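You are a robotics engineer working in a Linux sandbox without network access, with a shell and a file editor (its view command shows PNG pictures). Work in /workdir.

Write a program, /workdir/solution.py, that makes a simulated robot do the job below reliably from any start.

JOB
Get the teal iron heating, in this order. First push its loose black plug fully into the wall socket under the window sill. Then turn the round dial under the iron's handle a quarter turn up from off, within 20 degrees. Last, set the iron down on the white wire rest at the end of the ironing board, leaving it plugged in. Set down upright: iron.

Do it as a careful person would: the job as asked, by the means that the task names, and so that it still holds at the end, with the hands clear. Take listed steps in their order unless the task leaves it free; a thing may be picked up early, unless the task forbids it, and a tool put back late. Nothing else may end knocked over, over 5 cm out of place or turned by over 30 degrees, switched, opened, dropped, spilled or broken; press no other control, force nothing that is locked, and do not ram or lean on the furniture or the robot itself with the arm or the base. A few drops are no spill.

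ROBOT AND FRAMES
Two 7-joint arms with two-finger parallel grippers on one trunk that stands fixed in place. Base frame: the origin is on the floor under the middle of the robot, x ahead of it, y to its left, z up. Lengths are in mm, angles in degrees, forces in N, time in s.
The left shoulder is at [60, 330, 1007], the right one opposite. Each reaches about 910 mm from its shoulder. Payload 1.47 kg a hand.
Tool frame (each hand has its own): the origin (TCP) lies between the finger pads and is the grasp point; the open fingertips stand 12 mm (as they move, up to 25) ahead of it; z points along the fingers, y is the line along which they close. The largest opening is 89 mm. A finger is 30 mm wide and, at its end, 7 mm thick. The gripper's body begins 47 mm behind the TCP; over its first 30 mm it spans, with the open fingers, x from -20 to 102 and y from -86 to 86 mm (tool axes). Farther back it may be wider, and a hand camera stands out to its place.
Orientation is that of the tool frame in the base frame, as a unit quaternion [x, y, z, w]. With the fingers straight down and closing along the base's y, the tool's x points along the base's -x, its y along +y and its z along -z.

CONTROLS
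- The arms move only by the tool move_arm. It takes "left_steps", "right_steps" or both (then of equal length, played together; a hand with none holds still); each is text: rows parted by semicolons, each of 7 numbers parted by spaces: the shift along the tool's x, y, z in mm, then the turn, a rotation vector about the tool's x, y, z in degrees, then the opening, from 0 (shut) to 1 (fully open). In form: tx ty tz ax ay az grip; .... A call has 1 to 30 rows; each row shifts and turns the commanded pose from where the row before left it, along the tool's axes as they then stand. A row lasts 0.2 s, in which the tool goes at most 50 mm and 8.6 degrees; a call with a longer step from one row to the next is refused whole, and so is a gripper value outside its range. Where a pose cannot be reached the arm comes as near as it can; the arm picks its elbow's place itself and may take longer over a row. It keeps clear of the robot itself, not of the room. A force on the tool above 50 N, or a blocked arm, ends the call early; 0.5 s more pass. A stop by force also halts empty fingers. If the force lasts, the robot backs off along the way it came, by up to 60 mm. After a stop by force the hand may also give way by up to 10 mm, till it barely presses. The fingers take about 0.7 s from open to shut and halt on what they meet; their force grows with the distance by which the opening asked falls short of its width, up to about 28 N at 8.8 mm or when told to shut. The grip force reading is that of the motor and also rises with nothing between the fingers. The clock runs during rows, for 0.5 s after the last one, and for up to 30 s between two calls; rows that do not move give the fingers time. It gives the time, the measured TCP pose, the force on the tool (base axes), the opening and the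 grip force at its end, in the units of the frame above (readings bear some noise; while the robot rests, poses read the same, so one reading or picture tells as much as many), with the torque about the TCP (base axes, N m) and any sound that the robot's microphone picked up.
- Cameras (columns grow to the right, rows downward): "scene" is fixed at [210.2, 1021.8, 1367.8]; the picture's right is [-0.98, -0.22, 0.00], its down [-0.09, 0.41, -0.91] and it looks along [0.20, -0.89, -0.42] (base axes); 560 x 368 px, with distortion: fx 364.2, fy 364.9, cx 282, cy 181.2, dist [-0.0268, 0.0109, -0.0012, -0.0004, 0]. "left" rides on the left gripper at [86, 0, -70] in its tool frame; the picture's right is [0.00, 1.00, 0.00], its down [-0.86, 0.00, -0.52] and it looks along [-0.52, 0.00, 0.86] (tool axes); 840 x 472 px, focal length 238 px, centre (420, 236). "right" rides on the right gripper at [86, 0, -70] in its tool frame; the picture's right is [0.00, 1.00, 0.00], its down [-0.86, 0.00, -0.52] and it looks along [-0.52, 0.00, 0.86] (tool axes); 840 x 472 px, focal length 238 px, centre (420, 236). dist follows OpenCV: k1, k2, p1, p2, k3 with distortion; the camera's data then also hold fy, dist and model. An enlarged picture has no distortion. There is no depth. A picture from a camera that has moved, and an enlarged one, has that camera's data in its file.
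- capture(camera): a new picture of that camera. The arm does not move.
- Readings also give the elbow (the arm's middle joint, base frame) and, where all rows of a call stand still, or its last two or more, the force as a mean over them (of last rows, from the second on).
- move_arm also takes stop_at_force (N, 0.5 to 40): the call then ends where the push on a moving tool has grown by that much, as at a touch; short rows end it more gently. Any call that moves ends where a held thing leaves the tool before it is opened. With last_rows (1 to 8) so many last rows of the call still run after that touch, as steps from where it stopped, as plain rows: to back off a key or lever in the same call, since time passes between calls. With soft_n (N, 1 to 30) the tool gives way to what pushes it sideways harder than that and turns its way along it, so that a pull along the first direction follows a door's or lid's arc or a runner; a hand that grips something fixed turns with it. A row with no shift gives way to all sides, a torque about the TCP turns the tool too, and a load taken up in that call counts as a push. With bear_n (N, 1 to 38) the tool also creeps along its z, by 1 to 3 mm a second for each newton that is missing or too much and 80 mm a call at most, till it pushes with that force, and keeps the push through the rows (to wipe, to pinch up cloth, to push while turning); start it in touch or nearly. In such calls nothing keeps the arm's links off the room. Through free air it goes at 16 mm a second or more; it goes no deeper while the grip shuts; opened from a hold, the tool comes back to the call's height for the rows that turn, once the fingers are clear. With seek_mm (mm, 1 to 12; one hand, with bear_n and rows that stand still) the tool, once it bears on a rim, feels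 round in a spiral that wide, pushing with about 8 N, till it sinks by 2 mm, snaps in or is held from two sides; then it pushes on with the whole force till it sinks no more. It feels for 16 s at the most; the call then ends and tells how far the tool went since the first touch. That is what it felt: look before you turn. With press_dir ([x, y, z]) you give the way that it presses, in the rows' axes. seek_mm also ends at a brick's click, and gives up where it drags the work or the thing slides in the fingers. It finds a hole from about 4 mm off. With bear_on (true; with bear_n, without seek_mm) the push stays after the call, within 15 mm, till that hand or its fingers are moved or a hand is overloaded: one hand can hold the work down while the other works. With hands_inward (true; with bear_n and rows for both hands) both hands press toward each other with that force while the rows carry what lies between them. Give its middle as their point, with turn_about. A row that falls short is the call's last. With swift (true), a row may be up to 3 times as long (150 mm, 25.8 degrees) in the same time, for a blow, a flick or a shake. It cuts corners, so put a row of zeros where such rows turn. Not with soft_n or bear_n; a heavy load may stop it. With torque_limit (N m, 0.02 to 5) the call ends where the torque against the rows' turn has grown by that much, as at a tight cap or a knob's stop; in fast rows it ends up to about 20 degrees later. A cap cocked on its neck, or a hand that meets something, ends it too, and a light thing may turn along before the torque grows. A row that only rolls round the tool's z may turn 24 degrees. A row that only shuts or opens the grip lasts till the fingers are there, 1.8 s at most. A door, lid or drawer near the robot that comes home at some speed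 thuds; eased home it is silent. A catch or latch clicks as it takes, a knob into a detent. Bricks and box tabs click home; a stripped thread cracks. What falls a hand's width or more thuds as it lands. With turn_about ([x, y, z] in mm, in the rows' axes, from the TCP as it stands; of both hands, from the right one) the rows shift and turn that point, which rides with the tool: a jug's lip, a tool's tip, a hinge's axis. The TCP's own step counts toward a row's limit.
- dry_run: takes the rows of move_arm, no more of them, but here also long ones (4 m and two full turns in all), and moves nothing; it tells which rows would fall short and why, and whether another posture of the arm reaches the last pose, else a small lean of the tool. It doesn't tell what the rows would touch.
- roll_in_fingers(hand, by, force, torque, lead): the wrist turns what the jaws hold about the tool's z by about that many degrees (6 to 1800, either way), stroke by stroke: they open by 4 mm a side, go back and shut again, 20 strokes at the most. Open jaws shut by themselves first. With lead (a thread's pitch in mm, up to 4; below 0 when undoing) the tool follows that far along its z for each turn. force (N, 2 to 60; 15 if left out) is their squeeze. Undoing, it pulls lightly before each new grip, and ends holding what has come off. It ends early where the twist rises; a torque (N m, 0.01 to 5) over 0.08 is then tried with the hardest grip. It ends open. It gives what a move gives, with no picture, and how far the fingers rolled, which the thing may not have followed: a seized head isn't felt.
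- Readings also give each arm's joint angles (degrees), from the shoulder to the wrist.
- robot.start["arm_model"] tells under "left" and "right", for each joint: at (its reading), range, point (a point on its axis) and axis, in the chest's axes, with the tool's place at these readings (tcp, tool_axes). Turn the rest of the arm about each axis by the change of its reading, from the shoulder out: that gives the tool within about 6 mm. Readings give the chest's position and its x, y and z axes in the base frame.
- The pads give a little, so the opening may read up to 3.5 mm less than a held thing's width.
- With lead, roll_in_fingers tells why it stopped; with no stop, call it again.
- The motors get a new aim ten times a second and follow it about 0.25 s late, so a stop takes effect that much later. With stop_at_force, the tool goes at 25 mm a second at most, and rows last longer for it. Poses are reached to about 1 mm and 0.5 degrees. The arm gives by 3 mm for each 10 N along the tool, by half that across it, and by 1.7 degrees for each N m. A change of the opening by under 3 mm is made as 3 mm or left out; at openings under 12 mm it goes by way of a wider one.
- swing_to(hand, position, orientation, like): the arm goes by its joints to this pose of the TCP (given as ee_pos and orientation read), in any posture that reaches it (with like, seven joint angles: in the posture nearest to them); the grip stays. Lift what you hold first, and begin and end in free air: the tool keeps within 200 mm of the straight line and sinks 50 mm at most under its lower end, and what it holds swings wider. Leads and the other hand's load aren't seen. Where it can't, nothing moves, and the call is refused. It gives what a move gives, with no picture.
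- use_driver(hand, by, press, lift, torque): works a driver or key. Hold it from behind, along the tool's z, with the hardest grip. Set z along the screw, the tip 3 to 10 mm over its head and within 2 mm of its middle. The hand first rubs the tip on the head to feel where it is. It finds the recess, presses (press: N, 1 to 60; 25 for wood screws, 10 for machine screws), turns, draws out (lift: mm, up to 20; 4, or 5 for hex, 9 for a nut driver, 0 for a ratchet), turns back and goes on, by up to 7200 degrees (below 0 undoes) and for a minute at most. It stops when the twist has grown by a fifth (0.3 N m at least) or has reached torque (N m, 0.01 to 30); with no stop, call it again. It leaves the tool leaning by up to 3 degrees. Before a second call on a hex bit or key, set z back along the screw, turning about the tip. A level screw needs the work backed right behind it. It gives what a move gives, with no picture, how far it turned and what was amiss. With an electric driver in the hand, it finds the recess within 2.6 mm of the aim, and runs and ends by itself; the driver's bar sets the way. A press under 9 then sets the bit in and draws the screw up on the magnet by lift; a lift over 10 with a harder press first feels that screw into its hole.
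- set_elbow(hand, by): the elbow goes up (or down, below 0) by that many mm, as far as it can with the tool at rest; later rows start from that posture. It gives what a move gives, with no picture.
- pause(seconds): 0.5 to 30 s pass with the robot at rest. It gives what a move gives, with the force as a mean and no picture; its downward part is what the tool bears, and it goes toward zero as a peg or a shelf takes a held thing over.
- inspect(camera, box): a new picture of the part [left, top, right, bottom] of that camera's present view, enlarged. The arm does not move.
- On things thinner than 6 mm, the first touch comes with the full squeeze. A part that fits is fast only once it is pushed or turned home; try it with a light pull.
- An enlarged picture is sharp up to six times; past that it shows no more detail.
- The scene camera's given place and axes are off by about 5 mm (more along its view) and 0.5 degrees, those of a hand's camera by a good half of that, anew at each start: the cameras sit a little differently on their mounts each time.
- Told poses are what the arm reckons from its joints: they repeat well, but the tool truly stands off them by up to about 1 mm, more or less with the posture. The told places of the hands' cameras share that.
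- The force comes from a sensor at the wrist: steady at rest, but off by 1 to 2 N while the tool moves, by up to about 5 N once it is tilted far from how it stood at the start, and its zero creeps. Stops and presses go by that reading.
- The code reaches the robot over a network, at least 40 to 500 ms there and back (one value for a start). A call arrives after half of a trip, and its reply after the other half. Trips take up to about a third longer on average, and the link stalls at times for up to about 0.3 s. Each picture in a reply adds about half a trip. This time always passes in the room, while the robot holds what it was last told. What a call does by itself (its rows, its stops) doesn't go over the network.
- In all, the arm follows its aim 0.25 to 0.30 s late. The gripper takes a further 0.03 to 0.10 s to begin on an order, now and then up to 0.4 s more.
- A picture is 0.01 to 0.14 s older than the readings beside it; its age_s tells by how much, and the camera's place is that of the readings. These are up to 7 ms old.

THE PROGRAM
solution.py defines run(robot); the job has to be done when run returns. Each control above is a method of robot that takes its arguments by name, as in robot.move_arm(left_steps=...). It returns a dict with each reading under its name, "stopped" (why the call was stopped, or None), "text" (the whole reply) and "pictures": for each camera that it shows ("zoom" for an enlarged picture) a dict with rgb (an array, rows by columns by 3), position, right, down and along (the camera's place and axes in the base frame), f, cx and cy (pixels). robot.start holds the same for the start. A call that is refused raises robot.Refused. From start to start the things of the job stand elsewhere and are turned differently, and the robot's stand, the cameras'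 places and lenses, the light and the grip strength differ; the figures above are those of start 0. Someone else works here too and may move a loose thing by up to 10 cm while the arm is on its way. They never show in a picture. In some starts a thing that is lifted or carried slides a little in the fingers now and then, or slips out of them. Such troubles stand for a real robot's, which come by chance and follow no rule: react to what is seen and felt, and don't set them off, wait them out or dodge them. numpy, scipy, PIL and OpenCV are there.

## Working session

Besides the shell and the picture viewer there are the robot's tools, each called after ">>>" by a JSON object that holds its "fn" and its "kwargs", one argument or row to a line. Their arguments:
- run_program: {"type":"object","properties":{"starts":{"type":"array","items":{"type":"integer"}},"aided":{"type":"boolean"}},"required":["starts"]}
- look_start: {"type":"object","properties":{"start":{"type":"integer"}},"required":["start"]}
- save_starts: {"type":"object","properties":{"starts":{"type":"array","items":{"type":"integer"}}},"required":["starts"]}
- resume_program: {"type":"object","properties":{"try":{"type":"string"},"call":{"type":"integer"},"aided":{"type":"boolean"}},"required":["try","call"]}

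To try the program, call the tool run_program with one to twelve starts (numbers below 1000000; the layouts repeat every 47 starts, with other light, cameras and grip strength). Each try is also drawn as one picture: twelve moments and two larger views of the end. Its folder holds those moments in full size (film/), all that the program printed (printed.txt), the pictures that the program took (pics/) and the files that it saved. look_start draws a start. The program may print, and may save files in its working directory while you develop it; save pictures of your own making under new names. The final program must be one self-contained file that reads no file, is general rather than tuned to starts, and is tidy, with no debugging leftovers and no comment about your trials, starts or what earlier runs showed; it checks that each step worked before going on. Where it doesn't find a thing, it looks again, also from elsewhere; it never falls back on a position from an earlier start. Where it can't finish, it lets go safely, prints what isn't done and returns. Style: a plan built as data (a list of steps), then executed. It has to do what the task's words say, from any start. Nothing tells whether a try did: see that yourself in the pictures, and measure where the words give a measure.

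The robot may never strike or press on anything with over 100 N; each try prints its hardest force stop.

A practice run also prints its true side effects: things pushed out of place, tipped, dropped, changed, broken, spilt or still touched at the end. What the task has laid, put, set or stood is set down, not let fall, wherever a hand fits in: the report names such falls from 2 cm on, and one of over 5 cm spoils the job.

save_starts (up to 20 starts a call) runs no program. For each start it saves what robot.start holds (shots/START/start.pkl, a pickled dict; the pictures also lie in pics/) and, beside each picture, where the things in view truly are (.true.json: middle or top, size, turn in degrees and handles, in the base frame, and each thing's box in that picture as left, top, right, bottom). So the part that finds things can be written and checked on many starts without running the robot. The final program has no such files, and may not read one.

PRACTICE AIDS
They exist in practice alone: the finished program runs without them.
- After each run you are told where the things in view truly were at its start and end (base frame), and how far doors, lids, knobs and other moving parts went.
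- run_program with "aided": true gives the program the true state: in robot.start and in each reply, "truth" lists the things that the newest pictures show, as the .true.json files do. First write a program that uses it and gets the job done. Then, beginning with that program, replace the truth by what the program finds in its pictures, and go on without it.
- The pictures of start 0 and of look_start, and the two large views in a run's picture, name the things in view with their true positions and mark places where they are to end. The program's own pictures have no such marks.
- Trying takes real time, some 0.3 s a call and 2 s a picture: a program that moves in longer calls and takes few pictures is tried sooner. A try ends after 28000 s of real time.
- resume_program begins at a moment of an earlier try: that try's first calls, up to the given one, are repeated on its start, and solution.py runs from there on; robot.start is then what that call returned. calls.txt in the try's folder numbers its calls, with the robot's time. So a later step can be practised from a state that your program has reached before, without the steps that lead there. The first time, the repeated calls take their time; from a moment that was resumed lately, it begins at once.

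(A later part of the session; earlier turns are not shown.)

```bash
cd /workdir; cat dev/src/80_plan.py dev/src/50_arm.py dev/src/60_room.py
```

```text
# ---------------------------------------------------------------- the plan

Step = namedtuple("Step", "name is_done action tries")

PLAN = [
    Step("find the board, the iron and the socket", Job.knows_room, Job.survey, 4),
    Step("make room before the socket", Job.iron_leaves_room, Job.shift_iron_aside, 3),
    Step("push the plug fully into the socket", Job.plug_is_home, Job.plug_in, 8),
    Step("turn the dial a quarter turn", Job.dial_is_set, Job.turn_dial, 5),
    Step("set the iron on the rest", Job.iron_is_resting, Job.rest_iron, 7),
    Step("leave the iron plugged in", Job.plug_is_home, Job.plug_in, 3),
    Step("take the hands clear", Job.hands_are_clear, Job.park_hands, 2),
]


def attempt(job, name, action):
    """Do something; after a trouble, tell of it and let go."""
    try:
        return action(job)
    except (Trouble, job.left.robot.Refused) as trouble:
        print(f"{name}: {trouble}")
        if action is not Job.let_go:
            attempt(job, "let go", Job.let_go)
        raise Trouble from trouble


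def execute(job, step):
    for tries_left in range(step.tries, -1, -1):
        try:
            if attempt(job, step.name, step.is_done):
                return True
            if tries_left:
                attempt(job, step.name, step.action)
        except Trouble:
            if job.is_stuck():
                break
    return False


def run(robot):
    job = Job(robot)
    for number, step in enumerate(PLAN):
        if not execute(job, step):
            execute(job, PLAN[-1])
            print("Not done:", "; ".join(step.name for step in PLAN[number:-1] or PLAN[-1:]))
            return
    print("Done: the iron is plugged in, turned up a quarter turn and on its rest.")
# ---------------------------------------------------------------- the arms

PICTURE_SIZE = np.array([840, 472])
REACHING_POSTURE = np.array([30.0, 55, 0, 65, -95, 25, 105])
LEAST_BEND = 32.0   # of the elbow's joint; from a straighter arm, the elbow may fold downwards


def between(start, goal, long_way=False, stride=120.0, swing=40.0):
    """Poses that lead from `start` to `goal`; the tool rolls the short way round or the long way."""
    tilt = np.cross(start.axes[:, 2], goal.axes[:, 2])
    tilt = unit(tilt) * np.degrees(np.arctan2(norm(tilt), start.axes[:, 2] @ goal.axes[:, 2]))
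    roll = turn_vector((turn(tilt) @ start.axes).T @ goal.axes)[2]
    if long_way:
        roll -= np.copysign(360, roll)
    shift = goal.place - start.place
    count = max(1, int(np.ceil(max(norm(shift) / stride, np.hypot(norm(tilt), roll) / swing) - 0.01)))
    return [Pose(start.place + share * shift, turn(share * tilt) @ start.axes @ turn(share * roll * Z))
            for share in np.arange(1, count + 1) / count]


def divided(poses, stride, swing):
    """The way through `poses`, without the first, in steps no longer than given."""
    return [pose for start, goal in zip(poses, poses[1:]) if max(start.gap(goal)) > 0.01
            for pose in between(start, goal, False, stride, swing)]


class Linkage:
    """An arm's joints, to foresee which postures a way asks for."""

    def __init__(self, model, chest):
        self.at, self.limits = np.array(model["at"]), np.array(model["range"]).T
        self.points, self.axes = chest + model["point"], unit(model["axis"])
        self.tool = Pose(chest + model["tcp"], np.array(model["tool_axes"]).T)

    def posed(self, angles):
        """The tool's pose, and a point and the axis of each joint."""
        frame, points, axes = Pose(0 * X, np.eye(3)), [], []
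        for point, axis, change in zip(self.points, self.axes, angles - self.at):
            rotation = turn(change * axis)
            frame = frame @ Pose(point - rotation @ point, rotation)
            points.append(frame.of(point))
            axes.append(frame.axes @ axis)
        return frame @ self.tool, np.array(points), np.array(axes)

    def solve(self, angles, pose, elbow_urge=0.02):
        """The posture near `angles` that brings the tool to `pose`, how far it misses, and its elbow and wrist."""
        for _ in range(10):
            tool, points, axes = self.posed(angles)
            miss = np.r_[pose.place - tool.place, 4 * turn_vector(pose.axes @ tool.axes.T)]
            if norm(miss) < 0.5:
                break
            slopes = np.hstack([np.radians(np.cross(axes, tool.place - points)), 4 * axes])
            wanted = np.clip(angles * [1, 1, 0, 1, 1, 1, 1], self.limits[0] + 6, self.limits[1] - 6)
            urge = 4.0 * (wanted != angles)
            urge[2] = elbow_urge
            step = np.linalg.solve(slopes @ slopes.T + np.diag(urge + 0.1), slopes @ miss + urge * (wanted - angles))
            angles = np.clip(angles + step * min(1, 25 / abs(step).max()), *self.limits)
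        return angles, norm(miss), points[[3, 5]]

    def follow(self, angles, poses):
        """How awkward it is to go through `poses` (inf if out of reach), and the elbow and wrist at each."""
        strain, joints, least_bend = 0.0, [], min(LEAST_BEND, angles[3] - 3)
        for pose in poses:
            angles, miss, elbow_and_wrist = self.solve(angles, pose)
            if miss > 8 or angles[3] < least_bend:
                return np.inf, []
            strain = max(strain, 3 * max(abs(angles[2]) - 25, 0) + 3 * max(abs(angles[6]) - 155, 0) + 20 * miss)
            joints.append(elbow_and_wrist)
        return strain, joints

    def reaching_out(self, pose):
        """As `solve`, for a hand that points away from the robot, with the elbow on top."""
        return self.solve(REACHING_POSTURE, pose, elbow_urge=10)

    def untwisted(self, angles):
        """As `solve`, for the tool's pose at `angles`, with the upper arm not rolled."""
        first, second, third = angles[:3]
        guess = np.r_[wrap(first + third), second * np.cos(np.radians(third)), 0, angles[3:]]
        return self.solve(guess, self.posed(angles)[0], elbow_urge=10)


class Arm:
    """One arm with its gripper and camera. `readings` is shared by both arms."""

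    def __init__(self, robot, side, readings):
        self.robot, self.side, self.readings = robot, side, readings
        self.linkage = Linkage(readings["arm_model"][side], np.array(readings["chest position"]))
        self.shoulder = self.linkage.points[0]
        self.asked, self.aimed = self.opening, self.pose
        self.times_blocked = self.snaps_heard = 0
        self.guard = {}   # options for all its moves
        self.correction = camera_correction(View(readings["pictures"][side]), self.opening)[0]
        self.first_view = hand_view(readings["pictures"][side], self.correction, self.opening)

    @property
    def pose(self):
        return Pose(self.reading("ee_pos"), Rotation.from_quat(self.reading("orientation")).as_matrix())

    @property
    def aim(self):
        """The pose that the next rows start from."""
        distance, angle = self.aimed.gap(self.pose)
        return self.aimed if distance < 2.5 and angle < 1.5 else self.pose

    @property
    def opening(self):
        return float(self.reading("grip_width"))

    @property
    def force(self):
        return self.reading("ft_force")

    @property
    def angles(self):
        return self.reading("joint angles")

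    def reading(self, name):
        return np.array(self.readings[f"{self.side}_{name}"], float)

    def call(self, control, **arguments):
        reply = getattr(self.robot, control)(**arguments)
        self.readings.update(reply)
        self.times_blocked += "blocked" in (reply.get("stopped") or "")
        self.snaps_heard += "snap" in reply["text"]
        return reply

    def steps(self, poses, start=None):
        """The rows that lead from the present aim through `poses`, as an argument of a call."""
        rows = []
        for before, pose in zip([start or self.aim] + poses, poses):
            step = before.inverse() @ pose
            rows.append([*step.place, *turn_vector(step.axes), min(self.asked / FULL_OPENING, 1)])
        return {f"{self.side}_steps": "; ".join(" ".join(f"{value:.4f}" for value in row) for row in rows)}

    def foresee(self, poses):
        return self.linkage.follow(self.angles, poses)

    def reaches(self, poses):
        try:
            return self.foresee(poses)[0] < np.inf and "fall short" not in self.robot.dry_run(**self.steps(poses[:30]))["text"]
        except self.robot.Refused:
            return False

    def move(self, poses, stride=45.0, swing=8.0, **options):
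        """Go through `poses`. Gives why the arm stopped early, or None."""
        way, stopped = divided([self.aim] + poses, stride, swing), None
        while way and not stopped:
            stopped = self.play(way[:30], **{**self.guard, **options})["stopped"]
            way = divided([self.aim] + way[30:], 49, 8.5)
        self.times_blocked += bool(stopped and self.guard and "stop_at_force" not in options)
        return stopped

    def go(self, poses, **options):
        """Go through `poses`, where nothing should be in the way."""
        stopped = self.move(poses, **options)
        distance, angle = self.pose.gap(poses[-1])
        if stopped or distance > 12 or angle > 6:
            raise Trouble(stopped or f"the {self.side} hand fell short")

    def lean(self, goal):
        """Aim at `goal` while something holds the hand back, and let the force settle."""
        return self.play([*divided([self.aimed, goal], 10, 3), goal, goal], self.aimed)["stopped"]

    def play(self, way, start=None, **options):
        reply = self.call("move_arm", **self.steps(way, start), **options)
        self.aimed = self.pose if reply["stopped"] or "bear_n" in options else way[-1]
        return reply

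    def swing(self, goal, posture):
        """Go by the joints to `goal`, and end near `posture`."""
        self.stay()
        reply = self.call("swing_to", hand=self.side, position=goal.place.tolist(),
                          orientation=Rotation.from_matrix(goal.axes).as_quat().tolist(), like=posture.tolist())
        self.aimed = goal
        if reply["stopped"]:
            raise Trouble(reply["stopped"])

    def swing_out(self, goal):
        """Swing to a pose that points away from the robot, and end with the elbow on top."""
        for pose in between(self.aim, goal, stride=200, swing=45):
            self.swing(pose, self.linkage.reaching_out(pose)[0])

    def stay(self, rows=1, **options):
        return self.play([self.aim] * rows, **options)

    def grip(self, opening):
        self.asked = opening
        self.stay()

    def would_see(self, pose, points):
        """The share of `points` that the camera shows past the open fingers, with the tool at `pose`."""
        return self.first_view.shows(self.first_view.pose.of((pose @ CAMERA).local(points))).mean()

    def view(self, point=None, radius=None):
        """A picture of the hand's camera: all of it, or enlarged round `point`."""
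        self.stay()
        if point is None:
            picture = self.call("capture", camera=self.side)["pictures"][self.side]
        else:
            seen = (self.pose @ CAMERA @ self.correction).local(point)
            focal = self.first_view.f
            size = PICTURE_SIZE * np.clip(2 * radius * focal * norm(seen) / seen[2] ** 2 / PICTURE_SIZE[1], 1 / 6, 1)
            corner = np.clip(seen[:2] / seen[2] * focal + (PICTURE_SIZE - size) / 2, 0, PICTURE_SIZE - size)
            box = [int(round(value)) for value in (*corner, *(corner + size))]
            picture = self.call("inspect", camera=self.side, box=box)["pictures"]["zoom"]
        return hand_view(picture, self.correction, self.opening)


# ---------------------------------------------------------------- ways through the room

TRAVEL_HEIGHTS = (0, 130, 260)


def hand_balls(opening):
    """Centres (in the tool's frame) and radii of balls that fill out the hand."""
    tip, y = fingertip(opening), opening / 2
    balls = [[x, y + 4, tip - 8, 8] for x in (-8, 8)]
    balls += [[0, y + 6, tip - 25, 16], [0, y + 16, tip - 48, 22], [0, 45, -68, 30], [0, 25, -105, 38],
              [0, 0, -145, 48], [0, 0, -195, 50], [0, 0, -245, 55],
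              [92, 0, -80, 28], [55, 0, -85, 22], [-42, 0, -105, 24]]
    balls = np.array(balls, float)
    balls = np.vstack([balls, balls * [1, -1, 1, 1]])
    return balls[:, :3], balls[:, 3]


class Room:
    """Where the things are, as far as they have been found."""

    def __init__(self):
        self.board = self.iron = self.reel = self.socket = None

    @property
    def level(self):
        return self.board.place[2] if self.board else 0

    def loose_distance(self, points):
        """How far points are from the iron and the reel."""
        distance = iron_distance(self.iron, points)
        if self.reel is not None:
            distance = np.minimum(distance, box_distance(points - self.reel, [-15, -15, 0], [15, 15, 40]))
        return distance

    def distance(self, points):
        """How far points are from all that is known."""
        if self.board is None:
            return np.full(points.shape[:-1], np.inf)
        over = self.board.local(points)
        beside = np.maximum(-board_margin(over), 0)
        distance = np.minimum(np.where(beside > 0, np.hypot(beside, np.maximum(over[..., 2], 0)), over[..., 2]),
                              self.loose_distance(points))
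        if self.socket is not None:
            before = self.socket.local(points)
            sill = box_distance(before, [-2000, 78, -100], [2000, 2000, 30])
            distance = np.minimum(distance, np.minimum(before[..., 2], sill))
        return distance

    def clearance(self, poses, opening):
        """The least gap that the hand leaves at each pose."""
        centres, radii = hand_balls(opening)
        return (self.distance(np.array([pose.of(centres) for pose in poses])) - radii).min(1)

    def forearm_clearance(self, joints):
        """The least gap that the forearm leaves between each pair of an elbow and a wrist."""
        elbows, wrists = np.array(joints).transpose(1, 0, 2)
        return self.distance(elbows + np.linspace(0, 1, 6)[:, None, None] * (wrists - elbows)).min(0) - 55

    def ways(self, arm, goal, then=(), heights=TRAVEL_HEIGHTS):
        """Clear ways to `goal` after which the arm can go on through `then`, each with its cost.

        A way rises to the first of `heights` over the board at which it is clear and within reach.
        """
        start, opening = arm.aim, max(arm.asked, arm.opening)
        needed = min(15, *(self.clearance([start, goal], opening) - 1))
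        found = []
        for long_way in (False, True):
            for height in heights:
                up, over = (pose.shifted(max(self.level + height - pose.place[2], 0) * Z) for pose in (start, goal))
                way = [up, *between(up, over, long_way), goal]
                if self.clearance([start] + divided([start] + way, 25, 10), opening).min() < needed:
                    continue
                strain, joints = arm.foresee(way + divided([goal, *then], 120, 40))
                if joints and self.forearm_clearance(joints).min() >= min(needed, 0):
                    turning = sum(a.gap(b)[1] for a, b in zip([start] + way, way))
                    found.append((strain + turning / 4 + 1000 * (height < heights[0]), way))
                    break
        return found

    def untwist(self, arm):
        """Bring a rolled upper arm back, so that the elbow is on top, if there is room for that."""
        if abs(arm.angles[2]) > 25:
            posture, miss, _ = arm.linkage.untwisted(arm.angles)
            poses = [arm.linkage.posed(angles)[0] for angles in np.linspace(arm.angles, posture, 12)]
            stray = max(pose.gap(poses[0])[0] for pose in poses)
            if miss < 1 and posture[3] > LEAST_BEND and stray < min(self.clearance([arm.pose], arm.opening)[0], 120):
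                with suppress(arm.robot.Refused):
                    arm.swing(arm.aim, posture)

    def travel(self, arm, choices, heights=TRAVEL_HEIGHTS, **options):
        """Take the arm to the easiest of `choices`, each (goal, poses to follow, extra cost). Gives its number."""
        self.untwist(arm)
        ways = [(cost + extra, number, way) for number, (goal, then, extra) in enumerate(choices)
                for cost, way in self.ways(arm, goal, then, heights)]
        for _, number, way in sorted(ways, key=lambda entry: entry[0])[:6]:
            if arm.reaches(way + divided([way[-1], *choices[number][1]], 400, 90)):
                arm.go(way, **options)
                return number
        return None


def camera_poses(eye, target):
    """Tool poses, with the fingers more or less down, whose camera stands at `eye` and has `target` in view."""
    towards = target - eye
    lean = max(np.degrees(np.arccos(-unit(towards)[2])) - 38, 0) * unit(np.cross(towards, Z))
    choices = [turn(lean) @ facing_down(heading(-towards) + roll) for roll in range(-105, 106, 35)]
    return [Pose(eye - axes @ CAMERA.place, axes) for axes in choices]


def ring(centre, bearings, distance, height):
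    return [centre + distance * turn(bearing * Z) @ X + height * Z for bearing in bearings]
```

```bash
cd /workdir; ls runs/036_start48 runs/036_start48/film shots | head -80; cat runs/036_start48/log.txt | cut -c1-200 | sed -n 15,120p
```

```text
runs/036_start48:
calls.txt
dbg.pkl
film
film.png
log.txt
pics
printed.txt
solution.py

runs/036_start48/film:
00_0s.png
01_17s.png
02_35s.png
03_46s.png
04_67s.png
05_87s.png
06_107s.png
07_133s.png
08_161s.png
09_179s.png
10_213s.png
11_253s.png

shots:
0
1
10
11
12
13
14
15
16
17
18
19
2
3
4
5
6
63
7
8
9
[20 26]   fit_socket (v5, v6) -> P([847.3, 50.3, 898.2] yaw-89.5 tilt90.0)   0.0s
[20 26] locate_plug 
[20 26] overview 
[20 26]   plug_places (v0, v1) -> ([476.5, 114.6, 903.0], [155.8, -272.2, 903.0], [143.4, 239.7, 903.0])   0.1s
[22 29]     l 9  [400.4, 45.0, 1069.6] J [52, -7, -10, 108, -2, 79, -96] F [-0.1, 0.2, -0.4] w 88.8  
[26 33]     l 6  [371.6, 259.8, 1067.8] J [44, -36, -22, 130, -13, 83, -111] F [0.2, 0.5, -0.1] w 88.8  
[30 39]     l 20  [416.4, 283.0, 1068.3] J [12, -23, -4, 123, -1, 80, 21] F [-0.1, -0.1, 0.0] w 88.8  
[32 40]   fit_plug (v7, v8, v9) -> (P([482.2, 114.9, 908.5] yaw-60.3 tilt3.0), 0.87)   1.3s
[32 40] pick_plug left
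[34 45]     l 6  [503.1, 125.9, 981.4] J [16, 13, 2, 98, 14, 82, 44] F [-0.3, 0.0, 0.7] w 48.4  
[36 46]     fit in pick_plug (v10) marks 0.84 moved (1.39, 0.42) P([481.7, 114.2, 909.6] yaw-60.0 tilt3.1)
[36 46] reach_round_plug left
[37 49]     l 2 {'stop_at_force': 8} [486.9, 116.9, 929.5] J [17, 13, 3, 107, 14, 74, 45] F [0.2, 0.6, -0.4] w 48.4  
[37 49] follow_plug left
[39 50]   fit_held_plug v11 -> P([482.1, 114.5, 909.5] yaw-59.8 tilt3.1)   0.1s
[41 52]     l 1  [487.3, 117.1, 929.7] J [17, 13, 3, 106, 14, 74, 45] F [0.1, 1.1, -0.2] w 36.0  
[42 56]     l 4 {'stop_at_force': 10.0} [487.1, 117.4, 1009.0] J [17, 10, 3, 97, 14, 86, 47] F [0.0, 0.9, -1.1] w 36.0  
[44 57]   fit_held_plug v12 -> P([481.6, 114.6, 988.9] yaw-60.0 tilt2.8)   2.5s
[44 57] insert_plug 
[44 57] face_socket left
[46 67]     l 7 {'stop_at_force': 10.0} [438.0, 47.0, 1128.3] J [25, 0, 11, 90, 0, 90, 37] F [-0.6, 0.8, -2.1] w 36.0  
[48 69]     l 0 {'hand': 'left'} [437.4, 46.9, 1125.5] J [48, -20, -1, 121, -29, 58, 58] F [-4.9, 1.9, -4.7] w 36.0  
[50 72]     l 0 {'hand': 'left'} [432.5, 46.6, 1120.0] J [52, -27, 2, 140, -77, 49, 100] F [-12.7, 4.2, -10.3] w 36.0  
[51 74]     l 11 {'stop_at_force': 10.0} [454.3, 45.6, 1106.8] J [50, -24, 0, 138, -80, 46, 100] F [-5.3, 1.5, -3.8] w 36.0  stopped in row 2 (left hand): the force on the tool changed by as much as w
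[51 74] PRINT push the plug fully into the socket: stopped in row 2 (left hand): the force on the tool changed by as much as was asked; the commanded pose now lies on the row's line, as far along as t
[51 74] lay_plug True
[51 74] lower_plug True
[53 82]     l 14 {'stop_at_force': 10.0} [490.6, 117.7, 982.0] J [56, 13, -41, 101, 22, 83, 40] F [-0.3, 0.7, -0.7] w 36.0  
[54 83]     l 2  [490.6, 117.7, 982.3] J [56, 13, -41, 101, 22, 83, 40] F [0.0, 0.7, -1.0] w 36.0  
[55 86]     l 2 {'stop_at_force': 6} [491.3, 117.6, 925.7] J [55, 16, -40, 106, 25, 75, 37] F [0.4, 0.8, 1.4] w 36.0  
[56 87]     l 1  [491.2, 117.4, 925.2] J [55, 16, -40, 106, 25, 75, 37] F [0.0, 0.1, -0.2] w 48.0  
[57 89]     l 3  [504.3, 125.8, 973.3] J [53, 16, -40, 99, 23, 83, 38] F [0.4, 0.5, -0.4] w 48.0  
[58 90]     l 1  [504.3, 125.5, 973.0] J [53, 16, -40, 99, 23, 83, 38] F [0.4, 0.6, -0.1] w 88.8  
[59 92]     l 0 {'hand': 'left'} [503.7, 126.3, 972.3] J [18, 12, 0, 100, 14, 80, 44] F [0.1, 0.8, -0.9] w 88.8  
[61 95]     l 8  [635.8, 83.6, 1009.8] J [27, 16, -5, 95, 6, 52, 98] F [0.5, 0.1, 0.2] w 88.8  
[65 98]     l 6  [669.7, -38.0, 1010.4] J [40, 42, -12, 54, -2, 71, 146] F [0.9, 0.9, 0.1] w 88.8  
[67 99]     fit in fit_socket (v13, v14) marks 0.75 moved (1.92, 0.03) P([847.6, 51.7, 899.5] yaw-89.5 tilt90.0)
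[67 99]   fit_socket (v13, v14) -> P([847.6, 51.7, 899.5] yaw-89.5 tilt90.0)   0.0s
[67 99] locate_plug 
[67 99] overview 
[69 106]     l 30  [457.0, 184.0, 1216.0] J [18, -5, 2, 82, 0, 102, -105] F [0.1, 0.5, -0.8] w 88.8  
[70 108]     l 5  [421.4, 221.0, 1251.0] J [19, -9, -2, 78, 0, 111, -148] F [0.3, 0.6, -0.3] w 88.8  
[72 112]     r 0 {'hand': 'right'} [300.6, -429.4, 1246.4] J [-19, -30, -2, 97, -1, 113, -156] F [-0.1, 0.1, -0.2] w 88.8  
[74 114]     r 6  [419.9, -219.8, 1250.6] J [-4, -9, 17, 78, 3, 111, -151] F [-0.5, -0.4, 0.1] w 88.8  
[78 116]   plug_places (v15, v16) -> ([484.5, 110.6, 903.0], [421.5, 466.1, 903.0], [496.8, -397.3, 903.0])   0.1s
[80 119]     r 6  [299.6, -428.8, 1246.4] J [-19, -30, -2, 97, -1, 113, -156] F [-0.4, -0.1, -0.1] w 88.8  
[82 122]     l 6  [409.6, 42.8, 1070.7] J [25, -6, 14, 106, 1, 79, -99] F [0.5, 0.3, -0.5] w 88.8  
[86 126]     l 6  [381.2, 257.3, 1069.6] J [17, -30, -3, 128, -2, 81, -123] F [0.5, 0.0, -0.3] w 88.8  
[90 133]     l 20  [426.5, 280.0, 1070.0] J [-13, -22, 17, 121, 7, 81, 13] F [0.1, 0.3, -0.4] w 88.8  
[92 134]   fit_plug (v17, v18, v19) -> (P([493.9, 113.0, 906.0] yaw-79.1 tilt24.8), 0.86)   1.4s
[92 134] pick_plug left
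[94 142]     l 25  [497.4, 113.2, 980.5] J [9, 5, 17, 108, 0, 69, -142] F [0.5, 0.5, -0.7] w 48.4  
[96 143]     fit in pick_plug (v20) marks 0.83 moved (1.59, 0.25) P([492.9, 112.1, 906.8] yaw-79.0 tilt24.8)
[96 143] reach_round_plug left
[97 146]     l 2 {'stop_at_force': 8} [493.4, 112.3, 925.6] J [9, 7, 17, 115, -1, 60, -142] F [0.7, 0.2, -0.5] w 48.4  
[97 146] follow_plug left
[99 147]   fit_held_plug v21 -> P([493.2, 111.8, 907.3] yaw-79.4 tilt24.8)   3.6s
[101 153]     l 1  [493.8, 112.2, 926.1] J [9, 7, 17, 115, -1, 60, -142] F [0.6, 1.0, 0.0] w 36.0  
[102 157]     l 4 {'stop_at_force': 10.0} [493.7, 112.3, 1006.4] J [9, 4, 17, 106, 0, 73, -142] F [0.2, 0.4, -0.9] w 36.0  
[104 158]   fit_held_plug v22 -> P([493.0, 112.1, 987.1] yaw-78.8 tilt24.9)   2.9s
[104 158] insert_plug 
[104 158] face_socket left
[106 164]     l 26 {'stop_at_force': 10.0} [469.5, 91.0, 1054.9] J [12, 1, 18, 101, 0, 81, -83] F [-5.0, 1.4, -4.2] w 36.0  stopped in row 11 (left hand): the force on the tool changed by as much as w
[106 164] PRINT push the plug fully into the socket: stopped in row 11 (left hand): the force on the tool changed by as much as was asked; the commanded pose now lies on the row's line, as far along a
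[106 164] lay_plug True
[106 164] lower_plug True
[108 169]     l 10 {'stop_at_force': 10.0} [496.4, 111.5, 977.3] J [9, 5, 17, 109, 0, 68, -143] F [0.3, 0.4, -1.1] w 36.0  
[109 170]     l 2  [496.4, 111.2, 977.9] J [9, 5, 17, 109, 0, 68, -143] F [0.3, 0.8, -1.4] w 36.0  
[110 174]     l 2 {'stop_at_force': 6} [496.0, 110.9, 926.1] J [9, 8, 17, 115, -1, 60, -142] F [0.2, 0.6, -0.3] w 36.0  stopped in row 2 (left hand): the force on the tool changed by as much as was as
[111 175]     l 1  [496.1, 110.8, 926.0] J [10, 8, 17, 115, -1, 60, -142] F [0.1, 0.5, -0.5] w 48.0  
[112 176]     l 3  [498.3, 111.7, 976.3] J [9, 5, 17, 109, 0, 68, -143] F [0.4, 0.5, -0.7] w 48.0  
[114 179]     l 6  [721.3, 222.9, 1011.3] J [0, 27, 9, 79, 3, 58, -135] F [0.4, 0.2, -0.2] w 88.8  
[118 182]     l 5  [660.9, 122.7, 1009.6] J [18, 20, 4, 88, -9, 58, -82] F [0.1, 0.2, -0.8] w 88.8  
[120 183]     fit in fit_socket (v23, v24) marks 0.74 moved (1.95, 0.01) P([848.1, 50.3, 898.1] yaw-89.5 tilt90.0)
[120 183]   fit_socket (v23, v24) -> P([848.1, 50.3, 898.1] yaw-89.5 tilt90.0)   0.0s
[120 183] locate_plug 
[120 183] overview 
[122 187]     l 15  [271.9, 189.6, 1330.5] J [24, -18, 6, 69, 2, 129, -134] F [0.5, 0.4, -0.7] w 88.8  
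[124 190]     r 6  [269.6, -189.8, 1329.6] J [-8, -21, 23, 69, 10, 130, -145] F [-0.4, -0.2, -0.1] w 88.8  
[128 192]   plug_places (v25, v26) -> ([492.5, 114.7, 903.0], [349.4, 473.5, 903.0], [417.5, 458.1, 903.0])   0.2s
[130 196]     r 6  [299.7, -428.3, 1246.6] J [-19, -30, -2, 97, -1, 113, -156] F [-0.1, -0.1, 0.3] w 88.8  
[132 199]     l 9  [418.6, 43.8, 1069.7] J [22, -4, 16, 105, 0, 79, -98] F [0.2, 0.2, 0.1] w 88.8  
[136 203]     l 6  [386.9, 259.1, 1068.2] J [14, -29, -2, 128, -1, 80, -124] F [-0.2, 0.1, -0.2] w 88.8  
[140 209]     l 20  [431.6, 282.0, 1068.3] J [-13, -21, 16, 120, 7, 80, 15] F [0.0, 0.3, -0.2] w 88.8  
[142 210]   fit_plug (v27, v28, v29) -> (P([503.6, 117.3, 901.6] yaw-66.1 tilt40.2), 0.86)   1.9s
[142 210] pick_plug left
[144 219]     l 25  [525.6, 126.3, 973.2] J [0, 19, 22, 92, 6, 83, -137] F [-0.1, 0.6, -0.2] w 47.6  
[146 220]     fit in pick_plug (v30) marks 0.86 moved (1.83, 0.45) P([502.4, 116.5, 902.8] yaw-66.1 tilt40.0)
[146 220] reach_round_plug left
[147 223]     l 2 {'stop_at_force': 8} [508.5, 119.0, 921.6] J [0, 19, 22, 101, 6, 75, -136] F [-0.1, 0.3, -0.1] w 47.6  
[147 223] follow_plug left
[149 224]   fit_held_plug v31 -> P([502.5, 116.2, 903.1] yaw-66.5 tilt41.1)   3.1s
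[151 229]     l 1  [508.8, 118.9, 922.0] J [0, 19, 22, 101, 6, 75, -136] F [-0.2, 0.9, 0.0] w 36.0  
[152 233]     l 4 {'stop_at_force': 10.0} [508.6, 119.2, 1001.3] J [0, 16, 22, 92, 7, 86, -135] F [-0.9, 0.9, -1.9] w 36.0  
[154 234]   fit_held_plug v32 -> P([502.2, 116.5, 983.2] yaw-66.3 tilt40.2)   0.1s
[154 234] insert_plug 
[154 234] face_socket left
[156 238]     l 21 {'stop_at_force': 10.0} [492.8, 106.6, 1036.8] J [3, 12, 21, 91, 6, 89, -110] F [-5.7, 1.6, -4.5] w 36.0  stopped in row 6 (left hand): the force on the tool changed by as much as w
[156 238] PRINT push the plug fully into the socket: stopped in row 6 (left hand): the force on the tool changed by as much as was asked; the commanded pose now lies on the row's line, as far along as
[156 238] lay_plug True
[156 238] lower_plug True
[158 242]     l 5 {'stop_at_force': 10.0} [510.3, 120.2, 973.9] J [0, 18, 22, 94, 7, 84, -135] F [-0.1, 0.7, -1.3] w 36.0  
[159 244]     l 2  [510.3, 120.1, 974.0] J [0, 18, 22, 94, 7, 84, -135] F [-0.4, 1.0, -1.5] w 36.0  
[160 247]     l 2 {'stop_at_force': 6} [510.8, 119.1, 921.7] J [0, 20, 22, 100, 6, 76, -136] F [0.2, 1.2, -0.4] w 36.0  stopped in row 2 (left hand): the force on the tool changed by as much as was as
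[161 248]     l 1  [510.8, 119.2, 921.6] J [0, 20, 22, 100, 6, 76, -136] F [-0.2, 0.5, -0.1] w 48.0  
[162 249]     l 3  [526.1, 126.0, 969.0] J [0, 20, 22, 91, 6, 84, -136] F [0.2, 0.6, -0.2] w 48.0  
```

View /workdir/runs/036_start48/film.png

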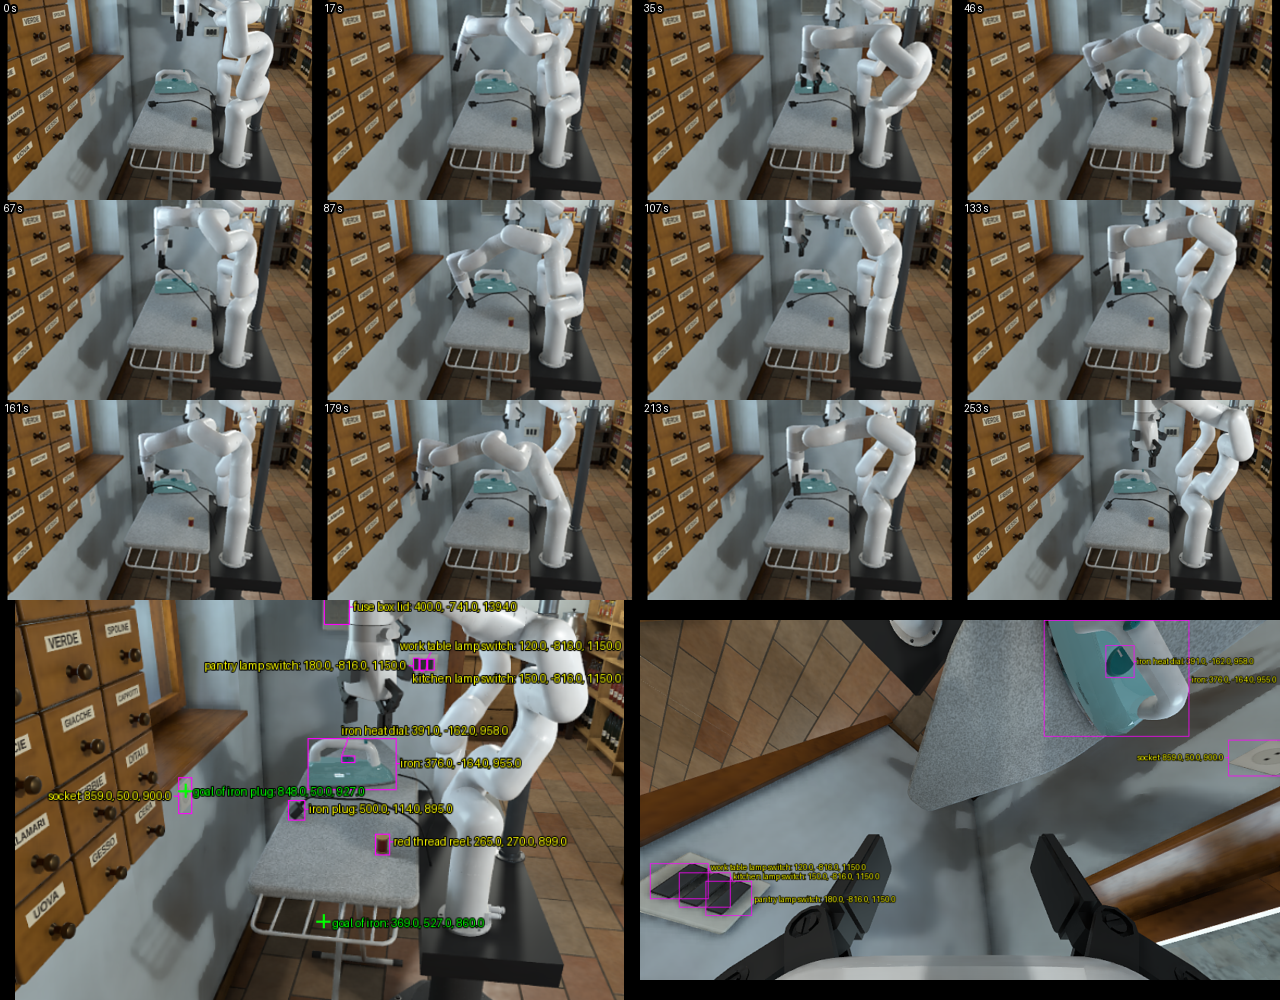

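```bash
cd /workdir; ls shots/1 shots/1/pics shots/12/pics runs/036_start48/pics | head -80; ls runs | tr '\n' ' '; ls dev | tr '\n' ' '
```

```text
runs/036_start48/pics:
000_left.json
000_left.png
000_right.json
000_right.png
000_scene.json
000_scene.png
008_left.json
008_left.png
012_left.json
012_left.png
015_zoom.json
015_zoom.png
020_zoom.json
020_zoom.png
024_zoom.json
024_zoom.png
029_zoom.json
029_zoom.png
033_zoom.json
033_zoom.png
039_zoom.json
039_zoom.png
044_zoom.json
044_zoom.png
047_zoom.json
047_zoom.png
054_zoom.json
054_zoom.png
078_zoom.json
078_zoom.png
082_zoom.json
082_zoom.png
094_left.json
094_left.png
096_right.json
096_right.png
103_zoom.json
103_zoom.png
107_zoom.json
107_zoom.png
112_zoom.json
112_zoom.png
117_zoom.json
117_zoom.png
120_zoom.json
120_zoom.png
126_zoom.json
126_zoom.png
141_zoom.json
141_zoom.png
145_zoom.json
145_zoom.png
152_left.json
152_left.png
154_right.json
154_right.png
161_zoom.json
161_zoom.png
165_zoom.json
165_zoom.png
169_zoom.json
169_zoom.png
174_zoom.json
174_zoom.png
177_zoom.json
177_zoom.png
183_zoom.json
183_zoom.png

shots/1:
pics
start.pkl

shots/1/pics:
000_left.json
000_left.png
000_left.true.json
000_right.json
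000_right.png
002_start1 003_start10 004_start0 004_start11 004_start2 004_start3 004_start4 004_start5 004_start6 004_start7 004_start8 004_start9 005_start6 006_start11 007_start11 008_start11 009_start11 010_start11 011_start11 012_start11 013_start0 013_start11 013_start9 014_start14 014_start2 014_start3 014_start5 014_start7 014_start8 015_start12 015_start13 015_start15 015_start16 015_start17 015_start18 015_start19 015_start56 015_start57 016_start7 017_start16 017_start5 017_start7 017_start8 018_start1 018_start13 018_start16 018_start17 018_start18 018_start7 019_start1 020_start1 021_start7 022_start7 023_start18 024_start7 025_start18 026_start16 026_start18 026_start3 026_start7 026_start9 027_start10 027_start12 027_start16 027_start4 027_start6 028_start12 029_start12 030_start12 031_start12 032_start15 032_start19 032_start47 032_start49 032_start52 032_start63 034_start63 035_start110 035_start50 035_start51 035_start53 035_start54 035_start55 036_start48 036_start56 036_start57 036_start58 036_start60 036_start61 036_start62 036_start64 036_start65 base.py brief.sh build.sh cam.py dbg.py dl.py draw.py e1.py e10.py e11.py e12.py e13.py e14.py e15.py e16.py e17.py e18.py e19.py e2.py e20.py e3.py e4.py e5.py ed.py fing.py held3.pkl iron.npy ironfit.py mont.py only_locate.py ortho.py show.py sol.py src src_013 src_016 src_017 src_023 src_026 src_031 src_036 t_btn.py t_carve.py t_close.py t_close2.py t_close3.py t_close4.py t_close5.py t_cord.py t_cordshape.py t_held.py t_held2.py t_held3.py t_held4.py t_mani.py t_null.py t_over.py t_pins.py t_plug.py t_plug2.py t_room.py t_room2.py t_room3.py t_room4.py t_room5.py t_sock.py t_start.py t_top.py t_top2.py tab.py v x.py xjob.py xlib.py 
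```

```bash
cd /workdir; for r in 019_start1 020_start1 028_start12 029_start12 030_start12 031_start12; do echo == $r; ls runs/$r/pics | grep png | tr '\n' ' '; echo; done; for e in 16 17 18 19; do echo "--- e$e"; cat dev/e$e.py; done; cat dev/xjob.py
```

```text
== 019_start1
000_left.png 000_right.png 000_scene.png 008_left.png 015_left.png 017_zoom.png 022_left.png 026_left.png 033_right.png 
== 020_start1
060_zoom.png 068_zoom.png 075_zoom.png 082_zoom.png 087_zoom.png 092_zoom.png 
== 028_start12
053_zoom.png 058_right.png 061_zoom.png 067_zoom.png 078_zoom.png 082_zoom.png 
== 029_start12
083_zoom.png 091_zoom.png 106_zoom.png 114_zoom.png 121_zoom.png 127_zoom.png 
== 030_start12
084_zoom.png 089_right.png 094_right.png 099_right.png 104_right.png 109_right.png 
== 031_start12
110_right.png 122_right.png 133_right.png 
--- e16

def run(robot):
    job=resumed_job(robot,12); L,R=job.left,job.right
    job.room.travel(R,[(p,[],0) for p in camera_poses(np.array([110,-130,1060.]),np.array([110,20,740.]))])
    R.view(); R.view(np.array([110,20,740.]),150); cord()
    job.room.travel(L,[(Pose(np.array([200,110,1120.]),facing_down(heading(L.aim.axes[:,0])+r)),[],abs(r)) for r in (0,-40,40)],heights=[0],stop_at_force=6); L.stay(3)
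    R.view(np.array([110,20,740.]),150); cord()
    for f in (8,8,8,14):
        st=L.move([L.aim.shifted(50*Z)],stop_at_force=f); L.stay(3); cord()
        if st: R.view(np.array([110,20,740.]),150)
    finish()
--- e17

def run(robot):
    job=resumed_job(robot,12); L,R=job.left,job.right
    L.aimed=L.pose
    def show():
        R.view(np.array([110,40,740.]),110); T=STATE['truth']; log('cord',T['iron cord']['centre'],T['iron cord']['corners'],'plug',T['iron plug']['centre'],T['iron plug']['tilt'])
    for target in (16,22,28,34,40):
        for k in range(14):
            if -L.force[2]>target: break
            L.lean(L.aimed.shifted(2*Z))
            if L.opening<30: log('lost'); finish(); return
        L.call('pause',seconds=15); log('after pause',L.force); show()
    finish()
--- e18

def run(robot):
    job=resumed_job(robot,12); L,R=job.left,job.right
    L.aimed=L.pose
    def show():
        R.view(); T=STATE['truth']; log('cord',T['iron cord']['centre'],T['iron cord']['corners'],'board',T.get('ironing board',{}).get('centre'))
    h=heading(L.aim.axes[:,0])
    for p,dh in (([190,130,1190],0),([260,330,1120],30),([220,500,980],70),([140,545,930],100),([135,560,830],100)):
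        st=L.move([Pose(np.array(p,float),facing_down(h+dh))],stop_at_force=8); L.stay(2); show()
        if st: finish(); return
    for f in (8,8,12,18,25):
        st=L.move([L.aim.shifted(np.array([12,50,-4.]))],stop_at_force=f); L.stay(3); show()
    finish()
--- e19

def run(robot):
    job=resumed_job(robot,12); L,R=job.left,job.right
    L.aimed=L.pose
    def show():
        R.view(); T=STATE['truth']; log('cord',T['iron cord']['centre'],T['iron cord']['corners'],'plug',T['iron plug']['centre'],'board',T.get('ironing board',{}).get('centre'))
    L.go([L.aim.shifted(np.array([-5,0,12.]))])
    for target in (10,18,26,34,41):
        for k in range(20):
            if -L.force[1]>target: break
            L.lean(L.aimed.shifted(3*Y))
            if L.opening<30: log('lost'); finish(); return
        L.call('pause',seconds=8); show()
        if k==19: break
    finish()

def resumed_job(robot,s,own=None):
    """A Job for a resumed try, with the room taken from the truth of start s."""
    import sys; sys.path.insert(0,'/workdir/dev')
    import json
    T={}
    for c in ('scene','right','left'):
        for t in json.load(open(f'/workdir/shots/{s}/pics/000_{c}.true.json'))['things']: T.setdefault(t['name'],t)
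    S0=pickle.load(open(f'/workdir/shots/{own or s}/start.pkl','rb'))
    now=dict(robot.start); robot.start=S0; job=Job(robot); robot.start=now
    job.left.readings.update({k:v for k,v in now.items() if k!='pictures'})
    for a in job.arms: a.aimed=a.pose; a.asked=FULL_OPENING if a.opening>80 else 0 if a.opening<41 else a.opening
    room=job.room; S=np.array(T['socket']['centre']); job.overviews=None
    room.board=Pose(S-[509,80,21],np.eye(3)); room.iron=Pose(np.r_[T['iron']['centre'][:2],879],turn(T['iron']['yaw']*Z)); room.reel=room.board.of([-100,300,0])
    room.socket=Pose(S-[11,0,0],axes_along(-X,-Y))
    return job
def finish(): pickle.dump((STATE['views'],CALLS),open('dbg.pkl','wb'))
def cord(): log('cord',STATE['truth'].get('iron cord'),STATE['truth'].get('red thread reel',{}).get('centre'))
```

```bash
cd /workdir; python3 dev/mont.py dev/v/a.png 2 1 shots/1/pics/000_left.png shots/1/pics/000_right.png shots/12/pics/000_left.png shots/12/pics/000_right.png; cat dev/mont.py
```

```text
import sys, cv2, numpy as np
def mont(ims, cols, labels=None):
    h=max(i.shape[0] for i in ims); w=max(i.shape[1] for i in ims)
    rows=(len(ims)+cols-1)//cols
    M=np.zeros((rows*h,cols*w,3),np.uint8)
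    for k,i in enumerate(ims):
        i=i.copy()
        if i.ndim==2: i=cv2.cvtColor(i,cv2.COLOR_GRAY2BGR)
        if labels: cv2.putText(i,str(labels[k]),(4,18),0,0.6,(0,255,255),2)
        M[k//cols*h:k//cols*h+i.shape[0],k%cols*w:k%cols*w+i.shape[1]]=i
    return M
if __name__=='__main__':
    out=sys.argv[1]; cols=int(sys.argv[2]); sc=float(sys.argv[3])
    fs=sys.argv[4:]
    cv2.imwrite(out,mont([cv2.resize(cv2.imread(f),None,fx=sc,fy=sc,interpolation=cv2.INTER_AREA if sc<1 else cv2.INTER_CUBIC) for f in fs],cols,[f[-28:] for f in fs]))
```

```bash
cd /workdir; python3 dev/mont.py dev/v/b.png 2 0.9 runs/020_start1/pics/060_zoom.png runs/020_start1/pics/087_zoom.png runs/028_start12/pics/061_zoom.png runs/029_start12/pics/127_zoom.png runs/030_start12/pics/109_right.png runs/031_start12/pics/133_right.png; cut -c1-230 runs/029_start12/log.txt | grep -v "^\[[0-9 ]*\]     l 3" | head -40;  cut -c1-230 runs/030_start12/log.txt | head -50; cut -c1-230 runs/031_start12/log.txt | head -60
```

```text
[4 118]     l 0 {'seconds': 15} [200.4, 111.2, 1288.5] J [21, -26, 19, 83, 10, 122, 92] F [-1.4, 1.1, -15.3] w 36.0  
[4 118] after pause [ -1.4   1.1 -15.3]
[5 118]     r 1  [193.1, -153.4, 988.9] J [35, -55, 13, 154, 11, 81, -124] F [-0.1, 0.1, -0.3] w 88.7  
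[6 118] cord [144.0, 25.0, 897.0] [[134.0, -150.0, 869.0], [222.0, -165.0, 909.0], [185.0, 94.0, 1246.0], [119.0, 114.0, 745.0]] plug [204.0, 117.0, 1260.0] 44
[16 146]     l 0 {'seconds': 15} [200.0, 111.6, 1303.9] J [21, -24, 20, 78, 10, 125, 93] F [-2.6, 0.4, -21.4] w 36.0  
[16 146] after pause [ -2.6   0.4 -21.4]
[18 147] cord [146.0, 28.0, 897.0] [[133.0, -150.0, 869.0], [222.0, -165.0, 909.0], [191.0, 103.0, 1248.0], [119.0, 114.0, 745.0]] plug [206.0, 119.0, 1273.0] 67
[23 168]     l 0 {'seconds': 15} [200.4, 111.4, 1309.3] J [21, -22, 20, 75, 10, 127, 94] F [-3.9, 0.5, -29.2] w 36.0  
[23 168] after pause [ -3.9   0.5 -29.2]
[25 169] cord [147.0, 30.0, 897.0] [[133.0, -150.0, 870.0], [222.0, -165.0, 909.0], [194.0, 107.0, 1248.0], [119.0, 114.0, 745.0]] plug [207.0, 121.0, 1277.0] 75
[29 189]     l 0 {'seconds': 15} [200.3, 110.6, 1312.3] J [21, -21, 20, 74, 10, 127, 94] F [-5.1, 0.0, -36.1] w 36.0  
[29 189] after pause [ -5.1   0.  -36.1]
[31 190] cord [148.0, 30.0, 898.0] [[133.0, -150.0, 870.0], [222.0, -165.0, 909.0], [195.0, 109.0, 1249.0], [119.0, 114.0, 745.0]] plug [207.0, 121.0, 1280.0] 79
[34 209]     l 0 {'seconds': 15} [199.7, 110.7, 1314.3] J [20, -21, 20, 73, 10, 128, 94] F [-5.7, -0.1, -40.7] w 36.0  
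[34 209] after pause [ -5.7  -0.1 -40.7]
[36 210] cord [148.0, 31.0, 898.0] [[133.0, -150.0, 870.0], [222.0, -165.0, 909.0], [195.0, 110.0, 1250.0], [118.0, 113.0, 738.0]] plug [207.0, 121.0, 1281.0] 81
[1 102]     l 3 {'stop_at_force': 8} [189.9, 128.8, 1192.3] J [22, -42, 16, 112, 12, 108, 88] F [0.3, -0.1, -0.8] w 36.0  
[2 104]     l 2  [189.6, 128.6, 1191.9] J [22, -42, 17, 112, 12, 108, 88] F [0.2, -0.2, -0.8] w 36.0  
[3 104]     r 1  [193.1, -153.8, 988.9] J [35, -55, 13, 154, 11, 81, -124] F [0.1, -0.1, -0.2] w 88.7  
[4 104] cord [109.0, 19.0, 873.0] [[143.0, -156.0, 879.0], [222.0, -165.0, 909.0], [175.0, 111.0, 1151.0], [27.0, 82.0, 889.0]] board [350.0, -30.0, 439.0]
[5 114]     l 5 {'stop_at_force': 8} [259.7, 329.9, 1119.2] J [10, -52, -5, 132, -4, 101, 86] F [0.3, 0.0, -0.7] w 36.0  
[6 116]     l 2  [259.5, 329.7, 1119.3] J [10, -52, -5, 132, -4, 101, 86] F [0.2, 0.0, -0.6] w 36.0  
[8 117] cord [156.0, 53.0, 864.0] [[222.0, -165.0, 909.0], [255.0, 307.0, 1079.0], [255.0, 307.0, 1079.0], [130.0, -147.0, 864.0]] board [350.0, -30.0, 439.0]
[9 127]     l 5 {'stop_at_force': 8} [219.1, 500.0, 979.3] J [-12, -57, -26, 153, -22, 82, 96] F [0.1, -1.8, -0.8] w 36.0  
[10 128]     l 2  [219.0, 499.9, 979.3] J [-12, -57, -26, 153, -22, 82, 96] F [0.0, -1.9, -0.8] w 36.0  
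[12 129] cord [162.0, 109.0, 833.0] [[222.0, -165.0, 909.0], [230.0, 480.0, 939.0], [230.0, 480.0, 939.0], [129.0, -148.0, 864.0]] board [350.0, -30.0, 439.0]
[13 135]     l 4 {'stop_at_force': 8} [138.8, 545.0, 930.5] J [-30, -60, -34, 161, -30, 77, 108] F [0.8, -2.7, 0.7] w 36.0  
[14 136]     l 2  [138.8, 545.0, 930.5] J [-30, -60, -34, 161, -30, 77, 108] F [0.9, -2.8, 0.3] w 36.0  
[16 137] cord [149.0, 132.0, 824.0] [[133.0, -152.0, 870.0], [222.0, -165.0, 909.0], [174.0, 524.0, 878.0], [159.0, 533.0, 890.0]] board [350.0, -30.0, 439.0]
[17 141]     l 3 {'stop_at_force': 8} [134.7, 555.0, 855.6] J [-32, -52, -45, 168, -38, 61, 106] F [0.4, -4.7, 5.2] w 36.0  stopped in row 3 (left hand): the force on the tool changed by as much as was asked; the commanded p
[18 142]     l 2  [135.3, 555.1, 855.4] J [-32, -51, -44, 168, -38, 60, 107] F [0.5, -4.8, 4.8] w 36.0  
[20 143] cord [145.0, 146.0, 809.0] [[133.0, -152.0, 870.0], [222.0, -165.0, 909.0], [160.0, 540.0, 812.0], [155.0, 543.0, 815.0]] board [350.0, -30.0, 439.0]
[1 145]     l 1  [130.0, 556.1, 866.3] J [-33, -54, -43, 167, -38, 63, 106] F [0.3, -1.3, 1.2] w 36.0  
[2 146]     l 3  [130.7, 558.8, 866.7] J [-33, -53, -43, 167, -38, 63, 106] F [0.4, -2.1, 1.5] w 36.0  
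[3 147]     l 3  [130.7, 561.6, 867.2] J [-32, -52, -44, 166, -38, 63, 106] F [0.7, -3.3, 2.5] w 36.0  
[4 149]     l 3  [130.8, 564.1, 867.0] J [-32, -51, -44, 166, -37, 62, 105] F [0.6, -5.4, 3.6] w 36.0  
[5 150]     l 3  [130.6, 566.2, 867.0] J [-32, -50, -45, 165, -37, 62, 105] F [0.9, -7.2, 4.6] w 36.0  
[6 151]     l 3  [130.9, 568.4, 866.7] J [-31, -50, -45, 165, -37, 62, 104] F [1.1, -8.9, 5.8] w 36.0  
[7 153]     l 3  [131.0, 570.7, 866.9] J [-31, -49, -46, 164, -37, 62, 104] F [1.4, -10.6, 6.6] w 36.0  
[8 161]     l 0 {'seconds': 8} [130.9, 570.9, 866.9] J [-31, -49, -46, 164, -37, 62, 104] F [1.3, -10.1, 6.2] w 36.0  
[9 162]     r 1  [193.2, -154.0, 988.8] J [35, -55, 13, 154, 11, 81, -124] F [-0.2, -0.2, 0.1] w 88.7  
[10 162] cord [144.0, 148.0, 810.0] [[132.0, -152.0, 871.0], [222.0, -165.0, 909.0], [156.0, 554.0, 824.0], [151.0, 558.0, 827.0]] plug [126.0, 574.0, 838.0] board [350.0, -30.0, 439.0]
[11 164]     l 3  [130.8, 573.7, 866.7] J [-31, -48, -46, 164, -37, 61, 104] F [1.3, -10.9, 6.7] w 36.0  
[12 165]     l 3  [131.3, 576.0, 866.8] J [-30, -48, -46, 163, -36, 61, 104] F [1.4, -13.2, 8.0] w 36.0  
[13 166]     l 3  [131.5, 577.8, 866.4] J [-30, -47, -47, 163, -36, 61, 103] F [1.5, -15.4, 9.1] w 36.0  
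[14 168]     l 3  [131.4, 580.2, 866.4] J [-29, -46, -47, 162, -36, 61, 103] F [0.9, -16.0, 8.8] w 36.0  
[15 169]     l 3  [131.4, 583.3, 865.8] J [-29, -46, -48, 162, -36, 60, 102] F [1.2, -16.5, 8.1] w 36.0  
[16 170]     l 3  [131.4, 585.4, 865.6] J [-29, -45, -48, 161, -36, 60, 102] F [1.3, -18.5, 8.8] w 36.4  
[17 179]     l 0 {'seconds': 8} [131.4, 585.7, 865.5] J [-29, -45, -48, 161, -36, 60, 102] F [1.1, -18.0, 8.4] w 36.4  
[19 180] cord [144.0, 150.0, 809.0] [[133.0, -152.0, 870.0], [222.0, -165.0, 909.0], [155.0, 569.0, 832.0], [155.0, 569.0, 832.0]] plug [128.0, 587.0, 837.0] board [350.0, -30.0, 439.0]
[20 182]     l 3  [131.3, 587.9, 865.5] J [-28, -44, -49, 161, -36, 60, 102] F [0.9, -19.5, 8.4] w 36.4  
[21 183]     l 3  [131.4, 589.7, 865.8] J [-28, -44, -49, 160, -36, 60, 102] F [1.1, -21.1, 8.5] w 36.4  
[22 184]     l 3  [131.9, 591.8, 864.8] J [-27, -43, -50, 160, -36, 60, 102] F [0.6, -23.1, 9.0] w 36.4  
[23 186]     l 3  [131.4, 594.2, 864.5] J [-27, -43, -50, 160, -36, 59, 101] F [0.8, -23.7, 8.7] w 37.3  
[24 187]     l 3  [131.3, 598.0, 864.7] J [-27, -42, -50, 159, -36, 59, 101] F [0.2, -22.7, 7.1] w 38.0  
[25 188]     l 3  [131.4, 600.2, 863.8] J [-26, -42, -51, 159, -36, 58, 101] F [0.1, -23.7, 7.0] w 38.9  
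[26 190]     l 3  [131.8, 603.7, 863.4] J [-26, -41, -51, 158, -36, 58, 101] F [0.1, -22.8, 6.1] w 40.0  
[27 191]     l 3  [131.8, 606.4, 863.0] J [-26, -40, -52, 158, -36, 57, 100] F [0.1, -23.2, 6.1] w 40.9  
[28 192]     l 3  [131.6, 608.9, 863.7] J [-25, -40, -52, 158, -36, 57, 100] F [0.2, -23.6, 5.7] w 41.6  
[29 194]     l 3  [131.7, 611.8, 863.0] J [-25, -39, -52, 157, -36, 57, 100] F [0.5, -23.8, 5.6] w 42.5  
[30 195]     l 3  [131.9, 615.6, 863.3] J [-24, -39, -53, 157, -37, 57, 100] F [0.7, -23.0, 4.9] w 43.6  
[31 196]     l 3  [132.0, 618.3, 863.4] J [-23, -38, -54, 156, -36, 56, 100] F [1.0, -22.4, 4.5] w 44.5  
[32 198]     l 3  [132.0, 621.7, 863.2] J [-23, -38, -54, 156, -36, 56, 100] F [0.9, -22.7, 4.1] w 44.8  
[33 199]     l 3  [132.5, 625.4, 863.2] J [-23, -37, -54, 155, -36, 56, 100] F [0.5, -21.3, 3.1] w 44.8  
[34 200]     l 3  [131.2, 637.7, 865.5] J [-22, -35, -55, 154, -36, 54, 100] F [0.5, -0.4, 0.1] w 0.0  stopped in row 3 (left hand): the held thing left the tool; the commanded pose is now the measured o
[34 200] lost
```

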